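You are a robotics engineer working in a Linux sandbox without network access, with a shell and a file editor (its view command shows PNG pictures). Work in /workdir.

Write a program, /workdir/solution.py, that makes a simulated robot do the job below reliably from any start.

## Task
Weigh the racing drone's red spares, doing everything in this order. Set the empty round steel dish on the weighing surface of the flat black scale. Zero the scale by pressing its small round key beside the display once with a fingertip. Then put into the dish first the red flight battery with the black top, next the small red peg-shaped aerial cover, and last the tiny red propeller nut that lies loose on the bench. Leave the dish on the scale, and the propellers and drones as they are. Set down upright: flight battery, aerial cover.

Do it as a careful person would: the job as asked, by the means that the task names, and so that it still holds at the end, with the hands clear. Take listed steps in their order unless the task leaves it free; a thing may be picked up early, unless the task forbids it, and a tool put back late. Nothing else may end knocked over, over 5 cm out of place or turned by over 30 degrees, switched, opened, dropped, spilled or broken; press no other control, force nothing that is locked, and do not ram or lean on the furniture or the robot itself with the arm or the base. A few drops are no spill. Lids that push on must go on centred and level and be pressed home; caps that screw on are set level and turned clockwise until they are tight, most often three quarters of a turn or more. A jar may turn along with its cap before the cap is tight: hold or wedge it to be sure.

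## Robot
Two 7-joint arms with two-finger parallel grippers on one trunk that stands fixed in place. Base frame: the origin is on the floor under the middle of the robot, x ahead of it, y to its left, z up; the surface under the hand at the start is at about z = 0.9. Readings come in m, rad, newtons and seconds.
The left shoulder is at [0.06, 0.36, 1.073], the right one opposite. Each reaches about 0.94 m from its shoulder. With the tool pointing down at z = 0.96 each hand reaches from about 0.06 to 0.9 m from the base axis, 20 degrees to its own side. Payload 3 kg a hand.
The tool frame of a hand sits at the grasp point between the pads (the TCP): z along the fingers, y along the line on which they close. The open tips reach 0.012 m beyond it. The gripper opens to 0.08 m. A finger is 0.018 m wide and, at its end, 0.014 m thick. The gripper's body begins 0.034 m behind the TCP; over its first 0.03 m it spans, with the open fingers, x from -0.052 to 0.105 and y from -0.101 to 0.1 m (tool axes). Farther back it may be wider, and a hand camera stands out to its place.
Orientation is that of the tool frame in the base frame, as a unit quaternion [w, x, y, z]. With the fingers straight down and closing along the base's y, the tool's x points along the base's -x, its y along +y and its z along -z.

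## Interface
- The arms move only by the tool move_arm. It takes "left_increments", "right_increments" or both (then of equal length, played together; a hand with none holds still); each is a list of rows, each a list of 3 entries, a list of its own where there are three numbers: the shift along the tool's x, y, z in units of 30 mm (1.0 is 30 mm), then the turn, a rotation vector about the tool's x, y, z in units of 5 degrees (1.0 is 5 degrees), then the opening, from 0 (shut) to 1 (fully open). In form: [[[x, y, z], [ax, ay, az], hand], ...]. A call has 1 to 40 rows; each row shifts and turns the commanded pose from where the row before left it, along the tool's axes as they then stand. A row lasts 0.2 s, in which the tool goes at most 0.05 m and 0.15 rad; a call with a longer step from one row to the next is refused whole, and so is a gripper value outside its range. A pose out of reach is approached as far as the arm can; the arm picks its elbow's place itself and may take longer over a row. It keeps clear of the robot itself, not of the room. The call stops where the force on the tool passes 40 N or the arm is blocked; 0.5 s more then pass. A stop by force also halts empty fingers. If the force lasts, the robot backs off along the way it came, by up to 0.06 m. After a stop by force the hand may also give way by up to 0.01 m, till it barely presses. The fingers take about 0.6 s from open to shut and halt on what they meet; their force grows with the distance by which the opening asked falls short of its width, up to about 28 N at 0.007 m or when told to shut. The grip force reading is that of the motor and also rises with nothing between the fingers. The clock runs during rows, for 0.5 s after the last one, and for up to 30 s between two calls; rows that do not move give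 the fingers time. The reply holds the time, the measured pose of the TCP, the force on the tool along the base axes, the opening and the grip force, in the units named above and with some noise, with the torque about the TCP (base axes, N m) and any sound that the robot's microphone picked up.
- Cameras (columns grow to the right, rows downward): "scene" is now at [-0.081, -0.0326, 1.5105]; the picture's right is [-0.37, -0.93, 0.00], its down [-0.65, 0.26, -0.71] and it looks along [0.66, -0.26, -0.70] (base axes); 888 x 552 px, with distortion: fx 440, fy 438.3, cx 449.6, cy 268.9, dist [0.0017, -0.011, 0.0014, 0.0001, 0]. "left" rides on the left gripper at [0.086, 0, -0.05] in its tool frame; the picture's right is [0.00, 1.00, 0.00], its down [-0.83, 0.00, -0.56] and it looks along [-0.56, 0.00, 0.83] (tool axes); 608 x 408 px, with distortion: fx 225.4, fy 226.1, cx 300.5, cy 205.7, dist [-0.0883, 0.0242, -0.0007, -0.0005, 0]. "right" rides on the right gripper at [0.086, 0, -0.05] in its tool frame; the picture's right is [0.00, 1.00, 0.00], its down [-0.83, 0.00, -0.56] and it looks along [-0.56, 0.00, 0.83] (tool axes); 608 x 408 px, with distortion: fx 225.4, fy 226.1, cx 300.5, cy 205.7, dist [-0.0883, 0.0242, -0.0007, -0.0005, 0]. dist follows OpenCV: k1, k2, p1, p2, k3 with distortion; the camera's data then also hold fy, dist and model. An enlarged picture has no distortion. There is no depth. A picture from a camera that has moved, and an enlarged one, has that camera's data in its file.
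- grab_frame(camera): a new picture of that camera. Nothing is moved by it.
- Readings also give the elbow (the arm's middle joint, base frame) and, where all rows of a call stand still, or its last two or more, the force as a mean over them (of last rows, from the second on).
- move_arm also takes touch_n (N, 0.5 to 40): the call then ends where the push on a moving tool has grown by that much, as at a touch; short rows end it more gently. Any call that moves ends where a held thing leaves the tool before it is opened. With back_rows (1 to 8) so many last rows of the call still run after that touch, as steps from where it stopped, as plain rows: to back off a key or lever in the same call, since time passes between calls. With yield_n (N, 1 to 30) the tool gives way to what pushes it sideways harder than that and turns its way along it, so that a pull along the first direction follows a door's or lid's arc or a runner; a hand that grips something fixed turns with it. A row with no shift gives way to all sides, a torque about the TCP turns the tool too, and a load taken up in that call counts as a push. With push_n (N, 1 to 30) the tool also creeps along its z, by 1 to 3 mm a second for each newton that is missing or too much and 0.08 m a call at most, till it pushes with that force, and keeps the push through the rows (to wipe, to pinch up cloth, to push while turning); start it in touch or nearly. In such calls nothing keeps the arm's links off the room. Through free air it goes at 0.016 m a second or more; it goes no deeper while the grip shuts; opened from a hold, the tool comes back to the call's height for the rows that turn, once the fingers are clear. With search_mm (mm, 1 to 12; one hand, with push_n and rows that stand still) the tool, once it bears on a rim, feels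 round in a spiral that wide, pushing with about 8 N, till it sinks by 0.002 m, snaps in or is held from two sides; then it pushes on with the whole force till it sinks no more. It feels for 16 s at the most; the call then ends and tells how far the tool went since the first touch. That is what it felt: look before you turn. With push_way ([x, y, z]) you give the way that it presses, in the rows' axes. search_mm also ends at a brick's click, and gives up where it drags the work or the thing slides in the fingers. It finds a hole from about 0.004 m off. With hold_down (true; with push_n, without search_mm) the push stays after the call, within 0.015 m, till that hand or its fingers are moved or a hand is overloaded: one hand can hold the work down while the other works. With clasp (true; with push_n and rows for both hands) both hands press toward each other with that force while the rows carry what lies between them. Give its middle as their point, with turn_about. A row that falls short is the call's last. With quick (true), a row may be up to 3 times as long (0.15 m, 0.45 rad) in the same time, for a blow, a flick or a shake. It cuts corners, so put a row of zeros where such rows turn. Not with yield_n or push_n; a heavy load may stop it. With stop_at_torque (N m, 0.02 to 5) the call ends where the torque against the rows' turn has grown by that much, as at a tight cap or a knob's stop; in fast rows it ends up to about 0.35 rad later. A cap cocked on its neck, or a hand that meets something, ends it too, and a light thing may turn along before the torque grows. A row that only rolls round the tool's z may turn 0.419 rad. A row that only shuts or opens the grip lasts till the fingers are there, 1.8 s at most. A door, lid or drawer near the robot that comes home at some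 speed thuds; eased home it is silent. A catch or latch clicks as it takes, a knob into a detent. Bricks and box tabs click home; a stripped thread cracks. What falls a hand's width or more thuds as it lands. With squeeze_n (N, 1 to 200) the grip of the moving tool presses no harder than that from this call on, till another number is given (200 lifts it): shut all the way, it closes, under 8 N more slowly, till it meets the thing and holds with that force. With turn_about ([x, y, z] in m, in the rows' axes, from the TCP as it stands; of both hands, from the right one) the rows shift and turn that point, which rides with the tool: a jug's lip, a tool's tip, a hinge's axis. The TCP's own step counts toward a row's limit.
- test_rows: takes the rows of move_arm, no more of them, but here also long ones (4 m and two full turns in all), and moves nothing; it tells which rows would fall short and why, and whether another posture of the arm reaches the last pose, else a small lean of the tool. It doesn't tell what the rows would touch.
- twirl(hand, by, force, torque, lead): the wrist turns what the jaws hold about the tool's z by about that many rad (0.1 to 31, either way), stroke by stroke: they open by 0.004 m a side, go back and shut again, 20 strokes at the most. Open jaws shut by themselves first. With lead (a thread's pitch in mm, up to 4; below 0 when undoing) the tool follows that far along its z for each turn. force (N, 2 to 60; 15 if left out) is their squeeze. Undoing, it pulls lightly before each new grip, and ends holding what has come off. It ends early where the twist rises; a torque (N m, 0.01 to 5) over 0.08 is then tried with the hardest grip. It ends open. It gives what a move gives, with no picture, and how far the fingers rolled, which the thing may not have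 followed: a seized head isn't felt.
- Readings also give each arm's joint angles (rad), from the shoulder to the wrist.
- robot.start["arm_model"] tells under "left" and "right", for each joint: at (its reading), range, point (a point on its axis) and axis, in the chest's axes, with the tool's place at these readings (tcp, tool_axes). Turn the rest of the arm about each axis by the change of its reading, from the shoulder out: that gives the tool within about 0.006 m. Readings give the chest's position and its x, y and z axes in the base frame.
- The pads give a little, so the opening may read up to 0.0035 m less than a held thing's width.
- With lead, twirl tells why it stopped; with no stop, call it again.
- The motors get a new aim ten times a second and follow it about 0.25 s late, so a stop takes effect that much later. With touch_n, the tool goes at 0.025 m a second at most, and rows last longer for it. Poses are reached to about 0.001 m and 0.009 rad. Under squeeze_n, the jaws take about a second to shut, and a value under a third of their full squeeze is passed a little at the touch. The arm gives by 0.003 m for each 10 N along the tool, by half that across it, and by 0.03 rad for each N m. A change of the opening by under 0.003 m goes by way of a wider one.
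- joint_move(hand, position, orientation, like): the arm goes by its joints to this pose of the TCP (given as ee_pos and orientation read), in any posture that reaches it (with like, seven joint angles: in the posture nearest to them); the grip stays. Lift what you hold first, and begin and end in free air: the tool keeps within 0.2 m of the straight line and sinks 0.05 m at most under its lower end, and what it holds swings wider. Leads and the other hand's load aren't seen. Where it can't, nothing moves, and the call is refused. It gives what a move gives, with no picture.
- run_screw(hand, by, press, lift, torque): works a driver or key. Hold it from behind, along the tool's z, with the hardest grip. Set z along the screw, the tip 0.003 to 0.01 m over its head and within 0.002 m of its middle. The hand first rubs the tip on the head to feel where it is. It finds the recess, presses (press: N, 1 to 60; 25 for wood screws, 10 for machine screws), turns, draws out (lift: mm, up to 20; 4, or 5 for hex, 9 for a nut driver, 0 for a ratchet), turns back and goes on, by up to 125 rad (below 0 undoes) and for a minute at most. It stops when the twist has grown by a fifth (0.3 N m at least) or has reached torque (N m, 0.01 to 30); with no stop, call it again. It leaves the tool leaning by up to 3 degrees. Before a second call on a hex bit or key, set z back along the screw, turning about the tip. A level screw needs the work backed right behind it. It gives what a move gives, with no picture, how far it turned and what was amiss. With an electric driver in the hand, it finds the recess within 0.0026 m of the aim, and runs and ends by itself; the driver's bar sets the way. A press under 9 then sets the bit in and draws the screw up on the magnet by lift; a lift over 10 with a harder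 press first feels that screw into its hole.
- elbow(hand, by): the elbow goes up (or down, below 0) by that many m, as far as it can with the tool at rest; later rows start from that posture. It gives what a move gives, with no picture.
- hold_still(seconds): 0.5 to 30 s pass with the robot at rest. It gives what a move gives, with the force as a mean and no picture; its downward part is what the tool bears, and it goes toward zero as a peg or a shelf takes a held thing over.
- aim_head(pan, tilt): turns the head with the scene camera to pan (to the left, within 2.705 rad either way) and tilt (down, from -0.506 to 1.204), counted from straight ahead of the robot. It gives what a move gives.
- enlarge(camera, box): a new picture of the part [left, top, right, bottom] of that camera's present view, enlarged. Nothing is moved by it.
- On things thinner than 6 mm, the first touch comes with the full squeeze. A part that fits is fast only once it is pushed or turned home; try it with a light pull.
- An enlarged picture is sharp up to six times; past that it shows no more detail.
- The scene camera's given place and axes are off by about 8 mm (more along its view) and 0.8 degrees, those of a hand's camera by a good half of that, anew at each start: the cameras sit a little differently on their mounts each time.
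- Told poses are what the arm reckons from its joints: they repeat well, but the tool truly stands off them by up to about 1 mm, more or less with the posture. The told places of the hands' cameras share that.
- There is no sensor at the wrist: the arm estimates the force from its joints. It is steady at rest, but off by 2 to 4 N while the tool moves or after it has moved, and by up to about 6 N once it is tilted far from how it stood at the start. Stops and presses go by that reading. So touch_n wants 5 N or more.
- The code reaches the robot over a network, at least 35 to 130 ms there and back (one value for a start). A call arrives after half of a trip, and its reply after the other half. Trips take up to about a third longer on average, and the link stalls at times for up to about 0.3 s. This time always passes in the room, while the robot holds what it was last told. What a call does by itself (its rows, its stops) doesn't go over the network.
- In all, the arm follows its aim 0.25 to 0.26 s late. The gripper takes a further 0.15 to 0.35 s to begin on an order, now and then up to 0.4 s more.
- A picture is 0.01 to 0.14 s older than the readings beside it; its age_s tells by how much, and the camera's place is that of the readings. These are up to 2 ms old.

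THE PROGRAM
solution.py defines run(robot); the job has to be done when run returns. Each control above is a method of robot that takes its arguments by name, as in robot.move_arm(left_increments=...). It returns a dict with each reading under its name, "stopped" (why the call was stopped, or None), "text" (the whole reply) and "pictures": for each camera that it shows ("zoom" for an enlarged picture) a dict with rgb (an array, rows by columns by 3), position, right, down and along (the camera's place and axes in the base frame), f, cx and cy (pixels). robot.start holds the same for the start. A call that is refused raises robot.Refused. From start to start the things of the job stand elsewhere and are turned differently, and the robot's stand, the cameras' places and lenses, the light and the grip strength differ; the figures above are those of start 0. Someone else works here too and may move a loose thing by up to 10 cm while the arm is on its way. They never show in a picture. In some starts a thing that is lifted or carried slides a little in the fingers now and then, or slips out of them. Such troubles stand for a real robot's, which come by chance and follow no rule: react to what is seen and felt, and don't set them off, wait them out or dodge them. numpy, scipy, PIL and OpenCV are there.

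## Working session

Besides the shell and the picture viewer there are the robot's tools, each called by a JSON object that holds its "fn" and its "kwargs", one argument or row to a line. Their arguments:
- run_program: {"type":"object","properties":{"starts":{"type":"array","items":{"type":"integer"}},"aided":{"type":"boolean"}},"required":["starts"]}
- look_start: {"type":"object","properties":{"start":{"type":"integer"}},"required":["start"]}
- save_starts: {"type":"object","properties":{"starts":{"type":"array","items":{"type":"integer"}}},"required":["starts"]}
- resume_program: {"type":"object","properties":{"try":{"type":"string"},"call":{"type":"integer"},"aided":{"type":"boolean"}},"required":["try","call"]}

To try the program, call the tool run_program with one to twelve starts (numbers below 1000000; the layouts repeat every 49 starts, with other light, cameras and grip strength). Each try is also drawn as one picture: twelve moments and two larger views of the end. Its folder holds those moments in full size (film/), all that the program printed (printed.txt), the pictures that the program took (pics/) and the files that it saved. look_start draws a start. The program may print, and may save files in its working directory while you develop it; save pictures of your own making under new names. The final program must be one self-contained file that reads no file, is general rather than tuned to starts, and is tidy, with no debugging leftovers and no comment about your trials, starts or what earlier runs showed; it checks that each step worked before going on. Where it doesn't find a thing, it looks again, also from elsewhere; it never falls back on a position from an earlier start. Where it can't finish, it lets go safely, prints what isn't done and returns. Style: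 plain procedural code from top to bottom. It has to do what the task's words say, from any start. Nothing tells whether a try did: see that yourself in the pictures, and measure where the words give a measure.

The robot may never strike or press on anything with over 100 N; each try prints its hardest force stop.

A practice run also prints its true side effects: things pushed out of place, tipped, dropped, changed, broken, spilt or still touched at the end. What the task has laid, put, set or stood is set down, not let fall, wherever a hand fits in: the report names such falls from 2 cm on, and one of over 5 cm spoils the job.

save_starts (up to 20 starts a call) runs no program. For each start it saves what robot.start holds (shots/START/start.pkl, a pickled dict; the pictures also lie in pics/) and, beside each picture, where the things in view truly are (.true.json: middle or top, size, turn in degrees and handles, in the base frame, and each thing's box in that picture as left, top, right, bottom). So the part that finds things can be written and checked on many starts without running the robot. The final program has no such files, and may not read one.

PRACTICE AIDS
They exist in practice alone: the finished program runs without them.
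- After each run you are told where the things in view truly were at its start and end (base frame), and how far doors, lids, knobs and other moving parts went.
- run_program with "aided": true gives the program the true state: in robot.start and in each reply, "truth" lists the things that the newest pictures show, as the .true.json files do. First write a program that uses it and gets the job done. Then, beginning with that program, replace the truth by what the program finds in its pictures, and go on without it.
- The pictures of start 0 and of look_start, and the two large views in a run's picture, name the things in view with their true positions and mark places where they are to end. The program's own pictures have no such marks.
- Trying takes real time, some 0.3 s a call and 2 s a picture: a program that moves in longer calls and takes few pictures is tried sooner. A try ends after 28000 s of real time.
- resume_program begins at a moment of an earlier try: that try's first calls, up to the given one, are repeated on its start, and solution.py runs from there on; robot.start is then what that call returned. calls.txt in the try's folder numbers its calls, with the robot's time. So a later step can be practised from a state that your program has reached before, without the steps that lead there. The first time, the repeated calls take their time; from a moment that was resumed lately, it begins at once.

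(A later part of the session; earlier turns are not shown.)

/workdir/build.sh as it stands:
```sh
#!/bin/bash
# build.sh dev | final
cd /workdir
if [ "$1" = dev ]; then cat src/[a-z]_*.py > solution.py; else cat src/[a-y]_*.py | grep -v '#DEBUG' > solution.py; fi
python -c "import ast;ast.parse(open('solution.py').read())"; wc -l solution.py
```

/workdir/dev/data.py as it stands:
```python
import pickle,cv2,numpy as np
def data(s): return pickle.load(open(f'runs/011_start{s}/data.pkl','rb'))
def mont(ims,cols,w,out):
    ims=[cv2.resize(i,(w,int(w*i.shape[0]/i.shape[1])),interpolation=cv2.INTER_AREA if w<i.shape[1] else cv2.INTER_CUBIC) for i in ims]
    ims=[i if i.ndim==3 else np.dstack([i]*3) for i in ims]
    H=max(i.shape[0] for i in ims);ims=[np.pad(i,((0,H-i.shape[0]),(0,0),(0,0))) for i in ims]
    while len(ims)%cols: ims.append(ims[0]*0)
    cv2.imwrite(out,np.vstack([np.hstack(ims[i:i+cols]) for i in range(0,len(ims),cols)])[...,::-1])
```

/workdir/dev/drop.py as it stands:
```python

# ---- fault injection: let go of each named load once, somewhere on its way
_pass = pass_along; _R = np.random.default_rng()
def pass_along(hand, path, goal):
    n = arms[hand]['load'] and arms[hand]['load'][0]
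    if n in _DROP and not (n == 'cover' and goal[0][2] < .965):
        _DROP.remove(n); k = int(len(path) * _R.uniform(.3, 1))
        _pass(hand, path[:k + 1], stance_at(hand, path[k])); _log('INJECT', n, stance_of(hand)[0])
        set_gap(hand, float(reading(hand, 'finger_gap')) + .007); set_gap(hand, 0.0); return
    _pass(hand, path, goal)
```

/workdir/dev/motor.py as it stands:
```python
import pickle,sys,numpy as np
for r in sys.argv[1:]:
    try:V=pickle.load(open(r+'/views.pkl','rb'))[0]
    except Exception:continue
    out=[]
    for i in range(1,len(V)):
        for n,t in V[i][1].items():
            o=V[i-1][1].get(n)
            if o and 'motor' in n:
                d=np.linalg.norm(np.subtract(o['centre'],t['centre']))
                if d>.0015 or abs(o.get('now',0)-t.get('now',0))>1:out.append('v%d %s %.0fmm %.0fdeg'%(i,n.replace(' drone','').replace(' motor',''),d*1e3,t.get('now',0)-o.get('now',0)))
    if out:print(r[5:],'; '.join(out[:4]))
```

{"fn": "run_program", "kwargs": {
  "starts": [74,15,12,25],
  "aided": true
}}

```text
start 74: the program ran to its end; ended at 400 s after 275 calls; force stops 0; side effects: none; picture: runs/044_start74/film.png
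truly, at the start (base frame, m): steel parts dish middle [0.47, -0.22, 0.921], turned -90.0 degrees; kitchen scale pan top [0.432, 0.06, 0.918], turned 90.0 degrees; kitchen scale tare button middle [0.524, 0.109, 0.919], slid to -0.0 (shut 0.0, open 0.002); flight battery middle [0.647, -0.245, 0.939], turned -5.0 degrees; dish top [0.47, -0.22, 0.914], turned -90.0 degrees; aerial cover middle [0.927, 0.024, 0.914], turned -90.0 degrees; propeller nut middle [0.477, -0.076, 0.903], turned -90.0 degrees; propeller nut middle [0.599, -0.325, 0.993], turned -90.0 degrees; large clockwise propeller middle [0.617, -0.333, 0.986], turned -22.0 degrees; survey drone front left motor middle [0.599, -0.325, 0.976], turned to 0.0 degrees (shut 0.0, open 360.0); propeller nut middle [0.521, 0.202, 1.072], turned -90.0 degrees; research drone rear right motor middle [0.521, 0.202, 1.054], turned to -0.0 degrees (shut 0.0, open 360.0); propeller nut middle [0.389, -0.342, 0.993], turned -90.0 degrees; large anticlockwise propeller middle [0.372, -0.353, 0.986], turned -150.0 degrees; survey drone middle [0.511, -0.478, 1.004], turned -90.0 degrees; survey drone front right motor middle [0.389, -0.342, 0.976], turned to 0.0 degrees (shut 0.0, open 360.0)
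truly, at the end (base frame, m): steel parts dish middle [0.429, 0.058, 0.939], turned -67.0 degrees; kitchen scale pan top [0.432, 0.06, 0.918], turned 90.0 degrees; kitchen scale tare button middle [0.524, 0.109, 0.919], slid to -0.0 (shut 0.0, open 0.002); flight battery middle [0.41, 0.087, 0.971], turned 40.0 degrees; dish top [0.429, 0.058, 0.932], turned -67.0 degrees; aerial cover middle [0.463, 0.051, 0.946], turned -90.0 degrees; propeller nut middle [0.411, 0.028, 0.935], turned -110.0 degrees; propeller nut middle [0.48, 0.512, 1.072], turned -90.0 degrees; research drone front left motor middle [0.48, 0.512, 1.054], turned to -0.0 degrees (shut 0.0, open 360.0); usb plug middle [0.398, 0.452, 1.019], turned -122.0 degrees; propeller nut middle [0.35, 0.283, 1.072], turned -89.0 degrees; usb plug middle [0.375, 0.436, 1.017], turned -122.0 degrees; usb plug middle [0.362, 0.419, 1.016], turned -122.0 degrees; research drone front right motor middle [0.35, 0.283, 1.054], turned to 0.6 degrees (shut 0.0, open 360.0); usb cable middle [0.337, 0.395, 1.006]; usb cable middle [0.359, 0.459, 0.997]
truly, parts that move: kitchen scale tare button slides from 0 (shut) to 2 (open) mm: -0 at the start, -0 to 1.6 on the way, -0 at the end; survey drone front left motor turns from 0 (shut) to 360 (open) degrees: 0 at the start, 0 to 0 on the way, 0 at the end; research drone rear right motor turns from 0 (shut) to 360 (open) degrees: -0 at the start, -0 to -0 on the way, -0 at the end; survey drone front right motor turns from 0 (shut) to 360 (open) degrees: 0 at the start, 0 to 0 on the way, 0 at the end; research drone front left motor turns from 0 (shut) to 360 (open) degrees: -0 at the start, -0 to -0 on the way, -0 at the end; research drone front right motor turns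 from 0 (shut) to 360 (open) degrees: -0 at the start, -0 to 0.6 on the way, 0.6 at the end; research drone rear left motor turns from 0 (shut) to 360 (open) degrees: -0 at the start, -0 to -0 on the way, -0 at the end; second research drone front right motor turns from 0 (shut) to 360 (open) degrees: -0 at the start, -0 to -0 on the way, -0 at the end

start 15: the program ran to its end; ended at 425 s after 283 calls; force stops 0; side effects: none; picture: runs/044_start15/film.png
truly, at the start (base frame, m): steel parts dish middle [0.47, -0.22, 0.921], turned -90.0 degrees; kitchen scale pan top [0.432, 0.06, 0.918], turned 90.0 degrees; kitchen scale tare button middle [0.524, 0.109, 0.919], slid to -0.0 (shut 0.0, open 0.002); flight battery middle [0.616, -0.175, 0.939], turned -89.0 degrees; dish top [0.47, -0.22, 0.914], turned -90.0 degrees; aerial cover middle [0.927, 0.024, 0.914], turned -90.0 degrees; propeller nut middle [0.477, -0.076, 0.903], turned -90.0 degrees; propeller nut middle [0.521, 0.202, 1.072], turned -90.0 degrees; research drone rear right motor middle [0.521, 0.202, 1.054], turned to -0.0 degrees (shut 0.0, open 360.0); propeller nut middle [0.599, -0.325, 0.993], turned -90.0 degrees; large clockwise propeller middle [0.617, -0.333, 0.986], turned -22.0 degrees; survey drone front left motor middle [0.599, -0.325, 0.976], turned to 0.0 degrees (shut 0.0, open 360.0); propeller nut middle [0.389, -0.342, 0.993], turned -90.0 degrees; propeller nut middle [0.755, 0.302, 1.07], turned -90.0 degrees; large anticlockwise propeller middle [0.372, -0.353, 0.986], turned -150.0 degrees; second research drone front right motor middle [0.755, 0.302, 1.052], turned to -0.0 degrees (shut 0.0, open 360.0)
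truly, at the end (base frame, m): steel parts dish middle [0.435, 0.061, 0.939], turned -58.0 degrees; kitchen scale pan top [0.432, 0.06, 0.918], turned 90.0 degrees; kitchen scale tare button middle [0.524, 0.109, 0.919], slid to -0.0 (shut 0.0, open 0.002); flight battery middle [0.416, 0.086, 0.971], turned -60.0 degrees; dish top [0.435, 0.061, 0.932], turned -58.0 degrees; aerial cover middle [0.472, 0.055, 0.946], turned -12.0 degrees; propeller nut middle [0.436, 0.026, 0.935], turned -82.0 degrees; propeller nut middle [0.481, 0.513, 1.072], turned -91.0 degrees; research drone front left motor middle [0.481, 0.513, 1.054], turned to -0.0 degrees (shut 0.0, open 360.0); usb plug middle [0.398, 0.453, 1.019], turned -123.0 degrees; propeller nut middle [0.349, 0.284, 1.072], turned -76.0 degrees; usb plug middle [0.376, 0.437, 1.017], turned -122.0 degrees; usb plug middle [0.362, 0.421, 1.016], turned -123.0 degrees; research drone front right motor middle [0.349, 0.284, 1.054], turned to 14.5 degrees (shut 0.0, open 360.0); usb cable middle [0.337, 0.397, 1.006]; usb cable middle [0.359, 0.461, 0.997]
truly, parts that move: kitchen scale tare button slides from 0 (shut) to 2 (open) mm: -0 at the start, -0 to 2 on the way, -0 at the end; research drone rear right motor turns from 0 (shut) to 360 (open) degrees: -0 at the start, -0 to -0 on the way, -0 at the end; survey drone front left motor turns from 0 (shut) to 360 (open) degrees: 0 at the start, 0 to 0 on the way, 0 at the end; second research drone front right motor turns from 0 (shut) to 360 (open) degrees: -0 at the start, -0 to -0 on the way, -0 at the end; survey drone front right motor turns from 0 (shut) to 360 (open) degrees: 0 at the start, 0 to 0 on the way, 0 at the end; research drone front left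 motor turns from 0 (shut) to 360 (open) degrees: -0 at the start, -0 to -0 on the way, -0 at the end; research drone front right motor turns from 0 (shut) to 360 (open) degrees: -0 at the start, -0 to 14.5 on the way, 14.5 at the end; research drone rear left motor turns from 0 (shut) to 360 (open) degrees: -0 at the start, -0 to -0 on the way, -0 at the end

start 12: the program ran to its end; ended at 431 s after 299 calls; force stops 0; side effects: none; picture: runs/044_start12/film.png
truly, at the start (base frame, m): steel parts dish middle [0.47, -0.22, 0.921], turned -90.0 degrees; kitchen scale pan top [0.432, 0.06, 0.918], turned 90.0 degrees; kitchen scale tare button middle [0.524, 0.109, 0.919], slid to -0.0 (shut 0.0, open 0.002); flight battery middle [0.598, -0.185, 0.939], turned -156.0 degrees; dish top [0.47, -0.22, 0.914], turned -90.0 degrees; aerial cover middle [0.927, 0.024, 0.914], turned -90.0 degrees; propeller nut middle [0.477, -0.076, 0.903], turned -90.0 degrees; propeller nut middle [0.389, -0.342, 0.993], turned -90.0 degrees; propeller nut middle [0.521, 0.202, 1.072], turned -90.0 degrees; large anticlockwise propeller middle [0.372, -0.353, 0.986], turned -150.0 degrees; propeller nut middle [0.599, -0.325, 0.993], turned -90.0 degrees; large clockwise propeller middle [0.617, -0.333, 0.986], turned -22.0 degrees; survey drone front right motor middle [0.389, -0.342, 0.976], turned to 0.0 degrees (shut 0.0, open 360.0); research drone rear right motor middle [0.521, 0.202, 1.054], turned to -0.0 degrees (shut 0.0, open 360.0); survey drone front left motor middle [0.599, -0.325, 0.976], turned to 0.0 degrees (shut 0.0, open 360.0); survey drone middle [0.511, -0.478, 1.004], turned -90.0 degrees
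truly, at the end (base frame, m): steel parts dish middle [0.432, 0.059, 0.939], turned -66.0 degrees; kitchen scale pan top [0.432, 0.06, 0.918], turned 90.0 degrees; kitchen scale tare button middle [0.524, 0.109, 0.919], slid to -0.0 (shut 0.0, open 0.002); flight battery middle [0.411, 0.081, 0.971], turned -121.0 degrees; dish top [0.432, 0.059, 0.932], turned -66.0 degrees; aerial cover middle [0.466, 0.07, 0.946], turned 37.0 degrees; propeller nut middle [0.422, 0.022, 0.935], turned -119.0 degrees; propeller nut middle [0.48, 0.512, 1.072], turned -90.0 degrees; research drone front left motor middle [0.48, 0.512, 1.054], turned to -0.0 degrees (shut 0.0, open 360.0); usb plug middle [0.398, 0.452, 1.019], turned -122.0 degrees; propeller nut middle [0.35, 0.283, 1.072], turned -90.0 degrees; usb plug middle [0.375, 0.436, 1.017], turned -122.0 degrees; usb plug middle [0.362, 0.419, 1.016], turned -122.0 degrees; research drone front right motor middle [0.35, 0.283, 1.054], turned to -0.0 degrees (shut 0.0, open 360.0); usb cable middle [0.337, 0.395, 1.006]; usb cable middle [0.359, 0.459, 0.997]
truly, parts that move: kitchen scale tare button slides from 0 (shut) to 2 (open) mm: -0 at the start, -0 to 1.4 on the way, -0 at the end; survey drone front right motor turns from 0 (shut) to 360 (open) degrees: 0 at the start, 0 to 0 on the way, 0 at the end; research drone rear right motor turns from 0 (shut) to 360 (open) degrees: -0 at the start, -0 to -0 on the way, -0 at the end; survey drone front left motor turns from 0 (shut) to 360 (open) degrees: 0 at the start, 0 to 0 on the way, 0 at the end; research drone front left motor turns from 0 (shut) to 360 (open) degrees: -0 at the start, -0 to -0 on the way, -0 at the end; research drone front right motor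 turns from 0 (shut) to 360 (open) degrees: -0 at the start, -0 to -0 on the way, -0 at the end; research drone rear left motor turns from 0 (shut) to 360 (open) degrees: -0 at the start, -0 to -0 on the way, -0 at the end; second research drone front right motor turns from 0 (shut) to 360 (open) degrees: -0 at the start, -0 to -0 on the way, -0 at the end

start 25: the program ran to its end; ended at 416 s after 288 calls; force stops 0; side effects: none; picture: runs/044_start25/film.png
truly, at the start (base frame, m): steel parts dish middle [0.47, -0.22, 0.921], turned -90.0 degrees; kitchen scale pan top [0.432, 0.06, 0.918], turned 90.0 degrees; kitchen scale tare button middle [0.524, 0.108, 0.919], slid to -0.0 (shut 0.0, open 0.002); flight battery middle [0.647, -0.245, 0.939], turned -5.0 degrees; dish top [0.47, -0.22, 0.914], turned -90.0 degrees; aerial cover middle [0.927, 0.023, 0.914], turned -90.0 degrees; propeller nut middle [0.477, -0.076, 0.903], turned -90.0 degrees; propeller nut middle [0.521, 0.201, 1.072], turned -90.0 degrees; research drone rear right motor middle [0.521, 0.201, 1.054], turned to -0.0 degrees (shut 0.0, open 360.0); propeller nut middle [0.755, 0.302, 1.07], turned -90.0 degrees; second research drone front right motor middle [0.755, 0.302, 1.052], turned to -0.0 degrees (shut 0.0, open 360.0); propeller nut middle [0.389, -0.343, 0.993], turned -90.0 degrees; large anticlockwise propeller middle [0.372, -0.353, 0.986], turned -150.0 degrees; survey drone front right motor middle [0.389, -0.343, 0.976], turned to 0.0 degrees (shut 0.0, open 360.0); propeller nut middle [0.598, -0.325, 0.993], turned -90.0 degrees; propeller nut middle [0.645, 0.422, 1.072], turned -90.0 degrees
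truly, at the end (base frame, m): steel parts dish middle [0.43, 0.058, 0.939], turned -26.0 degrees; kitchen scale pan top [0.432, 0.06, 0.918], turned 90.0 degrees; kitchen scale tare button middle [0.524, 0.108, 0.919], slid to -0.0 (shut 0.0, open 0.002); flight battery middle [0.406, 0.082, 0.971], turned 39.0 degrees; dish top [0.43, 0.058, 0.932], turned -26.0 degrees; aerial cover middle [0.454, 0.034, 0.946], turned -56.0 degrees; propeller nut middle [0.412, 0.025, 0.935], turned -101.0 degrees; propeller nut middle [0.48, 0.512, 1.072], turned -90.0 degrees; research drone front left motor middle [0.48, 0.512, 1.054], turned to -0.0 degrees (shut 0.0, open 360.0); usb plug middle [0.398, 0.452, 1.019], turned -122.0 degrees; usb plug middle [0.375, 0.436, 1.017], turned -122.0 degrees; propeller nut middle [0.35, 0.283, 1.072], turned -90.0 degrees; usb plug middle [0.362, 0.419, 1.016], turned -122.0 degrees; research drone front right motor middle [0.35, 0.283, 1.054], turned to -0.0 degrees (shut 0.0, open 360.0); usb cable middle [0.359, 0.459, 0.997]; usb cable middle [0.337, 0.395, 1.006]
truly, parts that move: kitchen scale tare button slides from 0 (shut) to 2 (open) mm: -0 at the start, -0 to 1.5 on the way, -0 at the end; research drone rear right motor turns from 0 (shut) to 360 (open) degrees: -0 at the start, -0 to -0 on the way, -0 at the end; second research drone front right motor turns from 0 (shut) to 360 (open) degrees: -0 at the start, -0 to -0 on the way, -0 at the end; survey drone front right motor turns from 0 (shut) to 360 (open) degrees: 0 at the start, 0 to 0 on the way, 0 at the end; survey drone front left motor turns from 0 (shut) to 360 (open) degrees: 0 at the start, 0 to 0 on the way, 0 at the end; research drone front left motor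 turns from 0 (shut) to 360 (open) degrees: -0 at the start, -0 to -0 on the way, -0 at the end; research drone front right motor turns from 0 (shut) to 360 (open) degrees: -0 at the start, -0 to -0 on the way, -0 at the end; research drone rear left motor turns from 0 (shut) to 360 (open) degrees: -0 at the start, -0 to -0 on the way, -0 at the end
```

```bash
cd /workdir && python dev/motor.py runs/044_start*; for s in 15 74 12 25; do echo == $s; grep -E "pick cover|cut_off" runs/044_start$s/log.txt | head -2 | cut -c1-170; done; awk '/pick cover/{c++} c==1' runs/044_start15/log.txt | head -60 | sed -E 's/ +/ /g' | cut -c1-170
```

```text
044_start15 v39 research rear right 2mm 0deg; v39 research front right 1mm 14deg
== 15
  101 cut_off -> True [-1.28 -1.77]
  101 pick cover l [0.9209, 0.026, 0.9226] y165 l52 b7 s82 [76  4  5 37 28 40  2  5]
== 74
   96 cut_off -> True [-1.35 -1.84]
   96 pick cover l [0.9209, 0.0262, 0.9214] y166 l54 b12 s84 [81  3  3 34 22 40  3  6]
== 12
  103 cut_off -> True [-0.87 -1.81]
  103 pick cover l [0.9194, 0.0238, 0.9215] y166 l53 b12 s86 [82  9  9 35 28 46  5  6]
== 25
   99 cut_off -> True [-0.97 -1.66]
   99 pick cover l [0.9198, 0.0234, 0.9229] y166 l54 b12 s86 [81  9  9 34 21 37  5  6]
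 101 pick cover l [0.9209, 0.026, 0.9226] y165 l52 b7 s82 [76 4 5 37 28 40 2 5]
 101 route -> None z 1.33 [133 88 121 79 90 57 14 30] 
 132 #104 m l [0.4198, 0.4504, 1.3275] y-50 l-0 b-0 s-0 sw-1 q -0.2,-0.5,-0.0,1.9 gap 0.0384 F [-1.0, -0.3, -0.5] 
 133 #105 j l [0.5045, 0.4537, 1.3142] y-65 l-16 b-0 s-5 sw-4 q -0.1,-0.3,-0.2,1.8 gap 0.0384 F [0.0, -1.7, 0.0] 
 135 #106 j l [0.59, 0.4609, 1.296] y-75 l-27 b6 s-3 sw-3 q 0.0,-0.1,-0.4,1.7 gap 0.0384 F [-0.1, -0.1, 0.5] 
 136 #107 j l [0.6706, 0.4686, 1.2748] y-80 l-32 b18 s3 sw2 q 0.0,0.1,-0.4,1.6 gap 0.0384 F [-0.5, -1.8, 0.1] 
 137 #108 j l [0.7442, 0.4703, 1.2561] y-87 l-29 b31 s12 sw14 q 0.4,0.3,-0.8,1.5 gap 0.0384 F [-1.1, -1.2, 0.8] 
 138 #109 j l [0.8074, 0.4561, 1.2498] y-101 l-15 b43 s23 sw22 q 0.4,0.4,-0.9,1.4 gap 0.0384 F [-1.8, -0.8, 0.9] 
 140 #110 j l [0.8589, 0.4141, 1.2593] y-127 l11 b50 s36 sw39 q 0.6,0.7,-1.1,1.3 gap 0.0384 F [-1.7, -0.6, -0.6] 
 142 #111 j l [0.8947, 0.3333, 1.2815] y-159 l43 b45 s51 sw45 q 0.7,0.8,-1.2,1.2 gap 0.0384 F [-1.6, -1.6, -1.0] 
 143 #112 j l [0.9053, 0.2086, 1.3039] y177 l64 b29 s66 sw66 q 0.9,1.0,-1.4,1.1 gap 0.0384 F [-2.6, 0.2, -1.8] 
 144 #113 j l [0.8782, 0.0448, 1.3114] y162 l76 b11 s82 sw83 q 1.0,1.2,-1.6,1.0 gap 0.0384 F [-2.7, -0.9, -2.1] 
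 146 #114 j l [0.8888, 0.0358, 1.2703] y162 l73 b10 s83 sw83 q 1.0,1.3,-1.6,0.9 gap 0.0384 F [-3.4, -0.5, -2.0] 
 146 #115 j l [0.8981, 0.0289, 1.228] y162 l71 b10 s83 sw82 q 1.0,1.3,-1.6,0.9 gap 0.0384 F [-1.9, -1.2, 0.7] 
 147 #116 j l [0.906, 0.0245, 1.1847] y162 l68 b9 s83 sw85 q 0.9,1.4,-1.6,0.9 gap 0.0384 F [-3.8, -1.7, 1.5] 
 148 #117 j l [0.9125, 0.0213, 1.1406] y163 l65 b8 s83 sw84 q 0.9,1.4,-1.5,0.9 gap 0.0384 F [-3.2, -1.7, -1.5] 
 149 #118 j l [0.9173, 0.022, 1.0954] y163 l62 b8 s83 sw83 q 0.9,1.5,-1.5,0.8 gap 0.0384 F [-1.9, -1.4, -0.6] 
 150 #119 j l [0.9199, 0.0231, 1.0507] y163 l60 b8 s83 sw82 q 0.9,1.5,-1.5,0.8 gap 0.0384 F [-0.5, -0.2, -0.7] 
 151 #120 j l [0.9213, 0.0256, 1.0068] y164 l57 b8 s82 sw81 q 0.9,1.5,-1.4,0.8 gap 0.0384 F [-3.7, -1.7, -0.7] 
 151 travel -> ok
 152 snap -> view 34 left
 152 accept -> cover True 0.86 [0.927 0.024 0.914] z[0. 0. 1.] yaw 0 TRUE [0.927, 0.024, 0.914] yaw -90.0 tilt 0 foot 0.9
 153 #123 j l [0.9214, 0.0258, 0.9957] y164 l56 b8 s82 sw81 q 0.8,1.5,-1.4,0.8 gap 0.0384 F [-2.2, -1.2, 0.8] 
 154 #124 j l [0.9216, 0.0261, 0.9859] y164 l56 b7 s82 sw81 q 0.8,1.6,-1.4,0.7 gap 0.0384 F [-2.1, -1.1, -0.6] 
 155 #125 j l [0.9222, 0.0258, 0.976] y164 l55 b7 s82 sw81 q 0.8,1.6,-1.4,0.7 gap 0.0384 F [-2.5, -0.9, 1.0] 
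 156 #126 j l [0.9223, 0.0261, 0.9663] y164 l54 b8 s82 sw81 q 0.8,1.6,-1.4,0.7 gap 0.0384 F [-2.2, -0.4, -0.5] 
 156 #127 j l [0.9223, 0.0256, 0.9561] y164 l54 b7 s82 sw81 q 0.8,1.6,-1.4,0.7 gap 0.0384 F [-2.5, 0.6, -0.9] 
 157 snap -> view 35 left
 157 accept -> cover True 0.89 [0.926 0.024 0.914] z[0. 0. 1.] yaw 0 TRUE [0.927, 0.024, 0.914] yaw -90.0 tilt 0 foot 0.9
 158 #130 j l [0.922, 0.0259, 0.9452] y164 l53 b7 s82 sw81 q 0.8,1.6,-1.4,0.7 gap 0.0384 F [-1.0, 0.3, 0.0] 
 159 #131 j l [0.9219, 0.0256, 0.9345] y165 l52 b7 s82 sw82 q 0.8,1.6,-1.4,0.6 gap 0.0384 F [-3.0, 0.3, 0.1] 
 160 #132 j l [0.9207, 0.0247, 0.9235] y164 l52 b7 s82 sw82 q 0.8,1.6,-1.4,0.6 gap 0.0384 F [-1.8, 0.7, -0.1] 
 162 #133 m l [0.9208, 0.0262, 0.9231] y164 l52 b7 s82 sw81 q 0.8,1.6,-1.4,0.6 gap 0.021 F [-2.0, -1.6, 0.1] 
 164 #134 j l [0.9216, 0.026, 0.9423] y164 l53 b8 s82 sw88 q 0.8,1.6,-1.5,0.7 gap 0.0207 F [-0.8, -1.2, -0.6] 
 164 pick -> True
 164 put on_bench
 164 route -> cover z [0.94 0.94 0.96 0.97 0.97 0.97 0.97 0.97 0.96 0.95 0.94 0.94 0.94 0.94 0.95 0.95 0.95 0.95 0.97 0.97 0.97 0.95 0.94] [82 13 14 21 43 41 17 21] 14
 167 #135 j l [0.9213, 0.0259, 0.9411] y164 l53 b8 s82 sw88 q 0.8,1.6,-1.5,0.7 gap 0.0207 F [-1.8, -1.0, -0.6] 
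 168 #136 j l [0.9272, 0.0572, 0.9428] y170 l50 b9 s78 sw73 q 0.8,1.5,-1.3,0.7 gap 0.0207 F [-1.4, -0.6, -0.2] 
 169 #137 j l [0.931, 0.0855, 0.9606] y175 l49 b10 s73 sw73 q 0.8,1.5,-1.3,0.8 gap 0.0207 F [-1.2, -1.5, -0.7] 
 170 #138 j l [0.9319, 0.1111, 0.9698] y-179 l47 b11 s69 sw69 q 0.8,1.4,-1.2,0.9 gap 0.0207 F [-1.8, -0.5, -1.3] 
 171 #139 j l [0.9304, 0.1337, 0.973] y-174 l44 b10 s64 sw65 q 0.8,1.4,-1.2,0.9 gap 0.0207 F [-3.1, -0.5, 0.8] 
 172 #140 j l [0.9261, 0.1512, 0.9738] y-169 l42 b11 s60 sw61 q 0.8,1.3,-1.1,1.0 gap 0.0207 F [-1.6, 0.0, 0.4] 
 173 #141 j l [0.921, 0.1661, 0.9724] y-165 l40 b10 s55 sw58 q 0.8,1.3,-1.1,1.0 gap 0.0207 F [-1.8, 0.7, -0.4] 
 174 #142 j l [0.9144, 0.1767, 0.9681] y-161 l38 b10 s51 sw46 q 0.7,1.2,-0.9,1.1 gap 0.0207 F [-2.1, -1.4, 0.5] 
 175 #143 j l [0.9067, 0.1826, 0.9611] y-158 l36 b9 s47 sw47 q 0.8,1.2,-0.9,1.1 gap 0.0207 F [-2.1, 0.7, -0.3] 
 176 #144 j l [0.8973, 0.1852, 0.9481] y-155 l34 b7 s42 sw44 q 0.8,1.1,-0.9,1.1 gap 0.0207 F [-1.2, -0.8, 0.7] 
 177 #145 j l [0.8872, 0.1837, 0.945] y-153 l33 b6 s38 sw36 q 0.7,1.1,-0.7,1.2 gap 0.0207 F [-1.8, 1.5, -0.3] 
 178 #146 j l [0.8764, 0.1782, 0.9443] y-151 l33 b5 s34 sw34 q 0.7,1.0,-0.7,1.2 gap 0.0207 F [-2.1, 0.6, 2.4] 
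 179 #147 j l [0.8662, 0.1703, 0.9452] y-150 l33 b4 s30 sw30 q 0.7,1.0,-0.7,1.3 gap 0.0207 F [-2.3, 1.6, 1.3] 
 180 #148 j l [0.854, 0.1581, 0.9447] y-149 l33 b4 s26 sw26 q 0.7,0.9,-0.6,1.3 gap 0.0207 F [-3.1, 0.2, -0.8] 
 181 #149 j l [0.8423, 0.1447, 0.9481] y-149 l34 b3 s23 sw22 q 0.7,0.9,-0.5,1.4 gap 0.0207 F [-3.3, 0.4, 1.3] 
 182 #150 j l [0.8283, 0.1274, 0.9494] y-149 l35 b2 s19 sw19 q 0.7,0.8,-0.5,1.4 gap 0.0207 F [-2.2, 0.8, 1.9] 
 183 #151 j l [0.8153, 0.1086, 0.9541] y-150 l36 b2 s16 sw16 q 0.7,0.8,-0.4,1.4 gap 0.0207 F [-1.4, 2.3, 0.9] 
 184 #152 j l [0.8006, 0.0886, 0.9553] y-152 l38 b2 s12 sw13 q 0.7,0.7,-0.3,1.5 gap 0.0207 F [-3.5, 0.3, 1.4] 
 186 #153 m l [0.7691, 0.0413, 0.9708] y-156 l42 b3 s0 sw14 q 0.8,0.7,-0.4,1.6 gap 0.0207 F [-3.3, 0.9, 0.8] 
 188 #154 m l [0.71, -0.0327, 0.9419] y-166 l52 b7 s0 sw23 q 1.1,0.7,-0.6,1.7 gap 0.0207 F [-3.2, 2.0, 1.0] 
 189 #155 e l [0.7097, -0.0331, 0.9421] y-166 l52 b7 s0 sw17 q 1.0,0.7,-0.5,1.7 gap 0.0207 F [-3.4, 0.7, 1.2] 
 190 #156 m l [0.7103, -0.0344, 0.9418] y-166 l51 b7 s0 sw17 q 1.0,0.7,-0.5,1.7 gap 0.0207 F [-4.1, 1.0, 0.6] 
 190 travel -> ok
```

```bash
cd /workdir && cat dev/off.py dev/m10.py; ls runs/044_start15 runs/044_start15/film
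```

```text
import pickle,sys,time,glob
src=''.join(open(f).read() for f in sorted(glob.glob('src/[a-y]_*.py')))
open('tmp/sol.py','w').write(src);sys.path.insert(0,'tmp')
from sol import *
import sol
from data import mont
np.set_printoptions(precision=3,suppress=True,linewidth=220)
NAME={'scale':'kitchen scale','dish':'steel parts dish','battery':'flight battery','cover':'aerial cover','nut':'propeller nut'}
GAP={'survey':.08,'aerial':.04,'flight':.07,'kitchen':0,'propeller':.03,'steel':.03}
def load(s,run='012'):
    D=pickle.load(open(f'runs/{run}_start{s}/data.pkl','rb'));mounts.update(pickle.load(open(f'tmp/mount2_{s}.pkl','rb')))
    V=[make_view(c,p) for t,c,p,T in D]
    for c in mounts:gains[c]=white_balance([v for v,d in zip(V,D) if v['camera']==c and d[0][:4] in('head','surv')])
    for v,d in zip(V,D):
        classify(v)
        if v['camera']!='scene':
            R=v['axes']@np.array([[0,1,0],[-.829,0,-.559],[-.559,0,.829]]);mask_fingers(v,v['position']-R@[.086,0,-.05],R,.004 if run=='012' else GAP[d[0].split()[0]])
    if 'outlines' not in state:t=time.time();state['outlines']={n:outline(n,SIGHTS*.35,500) for n in HEIGHT};print('outlines',time.time()-t)
    return D,V
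def true(T,n):
    t=T[NAME[n]];R=spin(t['yaw']-(90 if n=='scale' else 0));p=np.r_[t['centre'][:2],t['foot_top_z'][0]]
    return p-(R@[0,.0033,0] if n=='battery' else 0),R
def err(T,n,f):
    if f[1] is None:return 'none'
    p,R=true(T,n);a=np.degrees(np.arctan2(*(R.T@f[2])[1::-1,0]));a=(a+90)%180-90 if n=='battery' else a if n=='scale' else 0
    return '%s %.2f/%.2f (%.1f %.1f) %s%s'%(n[:4],f[0],sorted([0]+[g[0] for g in state['fits']])[-2],*((f[1]-p)[:2]*1000),'%.1fd'%a if a else '',' LYING' if f[2][2,2]<.9 else '')
COL={RED:(255,0,0),DARK:(0,0,255),PALE:(255,255,255),GREEN:(0,255,0),GLOSSY:(0,0,255)}
def overlay(v,n,p,R,size=300):
    X=p+R@(UP*HEIGHT[n]/2);u=project(v,X);k=1.4*np.hypot(RADIUS[n],HEIGHT[n]/2)*v['lens'][0,0]/((X-v['eye'])@v['matrix'][2])/(size/2)
    M=np.array([[k,0,u[0]-size/2*k],[0,k,u[1]-size/2*k]]);im=cv2.warpAffine((255*(v['rgb']/255)**.7).astype(np.uint8),M,(size,size),flags=cv2.WARP_INVERSE_MAP|cv2.INTER_CUBIC)
    P,c=outline(n,((v['eye']-p)@R)[None],5000)
    for q,cc in zip(((project(v,p+P[0]@R.T)-u)/k+size/2).astype(int),c[0]):
        if cc in COL and q.min()>=0 and q.max()<size:im[q[1],q[0]]=COL[cc]
    return im
def loadrun(run,cls=None):
    V,m,g,maps=pickle.load(open(run+'/views.pkl','rb'));mounts.update(m);gains.update(g);state.update(maps)
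    for i,(v,T,th,ar) in enumerate(V):
        v['rgb']=cv2.imdecode(v['rgb'],-1);v['seen']=cv2.imdecode(v['seen'],-1);correct_mount(v)
        if cls is None or i in cls:classify(v)
    if 'outlines' not in state:state['outlines']={n:outline(n,SIGHTS*.35,500) for n in HEIGHT}
    return V
def bright(v):return (255*(v['rgb']/255)**.7).astype(np.uint8)
# offline loaded routes
from off import *
import re;state.update(failed=[],set_aside=[],bumps=0)
def d(h,st):
    y, b, l = Rotation.from_matrix(st[1] @ np.diag([-1., 1, -1])).as_euler('ZXY', degrees=True)
    return '%s %s y%.0f l%.0f b%.0f s%.0f'%(h[0],st[0],y,l,b,st[2])
def setat(h,st,gap):
    state['readings']={h+'_ee_pos':st[0],h+'_orientation':np.roll(Rotation.from_matrix(st[1]).as_quat(),1),h+'_finger_gap':gap}
    arms[h]={'swivel':st[2],'load':None}
def go(n,goals):
    G=all_grasps(n);m,h,st=plan_transfer(n,G,goals(n));held=held_as(n,st);m2,s2=plan_place(h,n,held,st,goals(n))
    setat(h,raised(h,st,HOVER[n]+.005),np.mean(GRIPPED[n]));arms[h]['load']=(n,held);t=time.time()
    r=route(h,raised(h,s2,HOVER[n]+.005));t=time.time()-t;f=between(r,.02);P,A=frames(h,r)[-1]
    print(' ',n,'%.2f/%.2f'%(m,G[0][0]),d(h,st),'->',d(h,s2),'\n      foot',np.round(1000*((P+apply(A,held[0]))[:,2]-.9)).astype(int),'tilt %.0f'%np.degrees(np.arccos((A@held[1])[:,2,2].min().clip(-1,1))),np.round(1000*clearances(h,f,np.mean(GRIPPED[n]),n,BENCH).min(0)).astype(int)[1:],'%.0f'%(14*load_room(h,f).min()),'%.1fs'%t)
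    things[n]=(s2[0]+s2[1]@held[0],s2[1]@held[1])
if __name__=='__main__':
  for r in sys.argv[1:]:
    V=loadrun('runs/'+r,[]);things.clear();things.update(next(v[2] for v in V if len(v[2])==5));map_clutter();print(r)
    if cut_off('cover'):go('cover',on_bench)
    go('dish',on_scale)
    for n in('battery','cover','nut'):go(n,in_dish)
runs/044_start15:
calls.txt
film
film.png
log.txt
pics
printed.txt
solution.py
views.pkl

runs/044_start15/film:
00_0s.png
01_18s.png
02_36s.png
03_60s.png
04_83s.png
05_132s.png
06_156s.png
07_194s.png
08_248s.png
09_309s.png
10_363s.png
11_425s.png
```

```bash
cd /workdir && ./build.sh dev; (echo "_DROP = ['battery', 'cover']"; cat dev/drop.py) >> solution.py
```

```text
1656 solution.py
```

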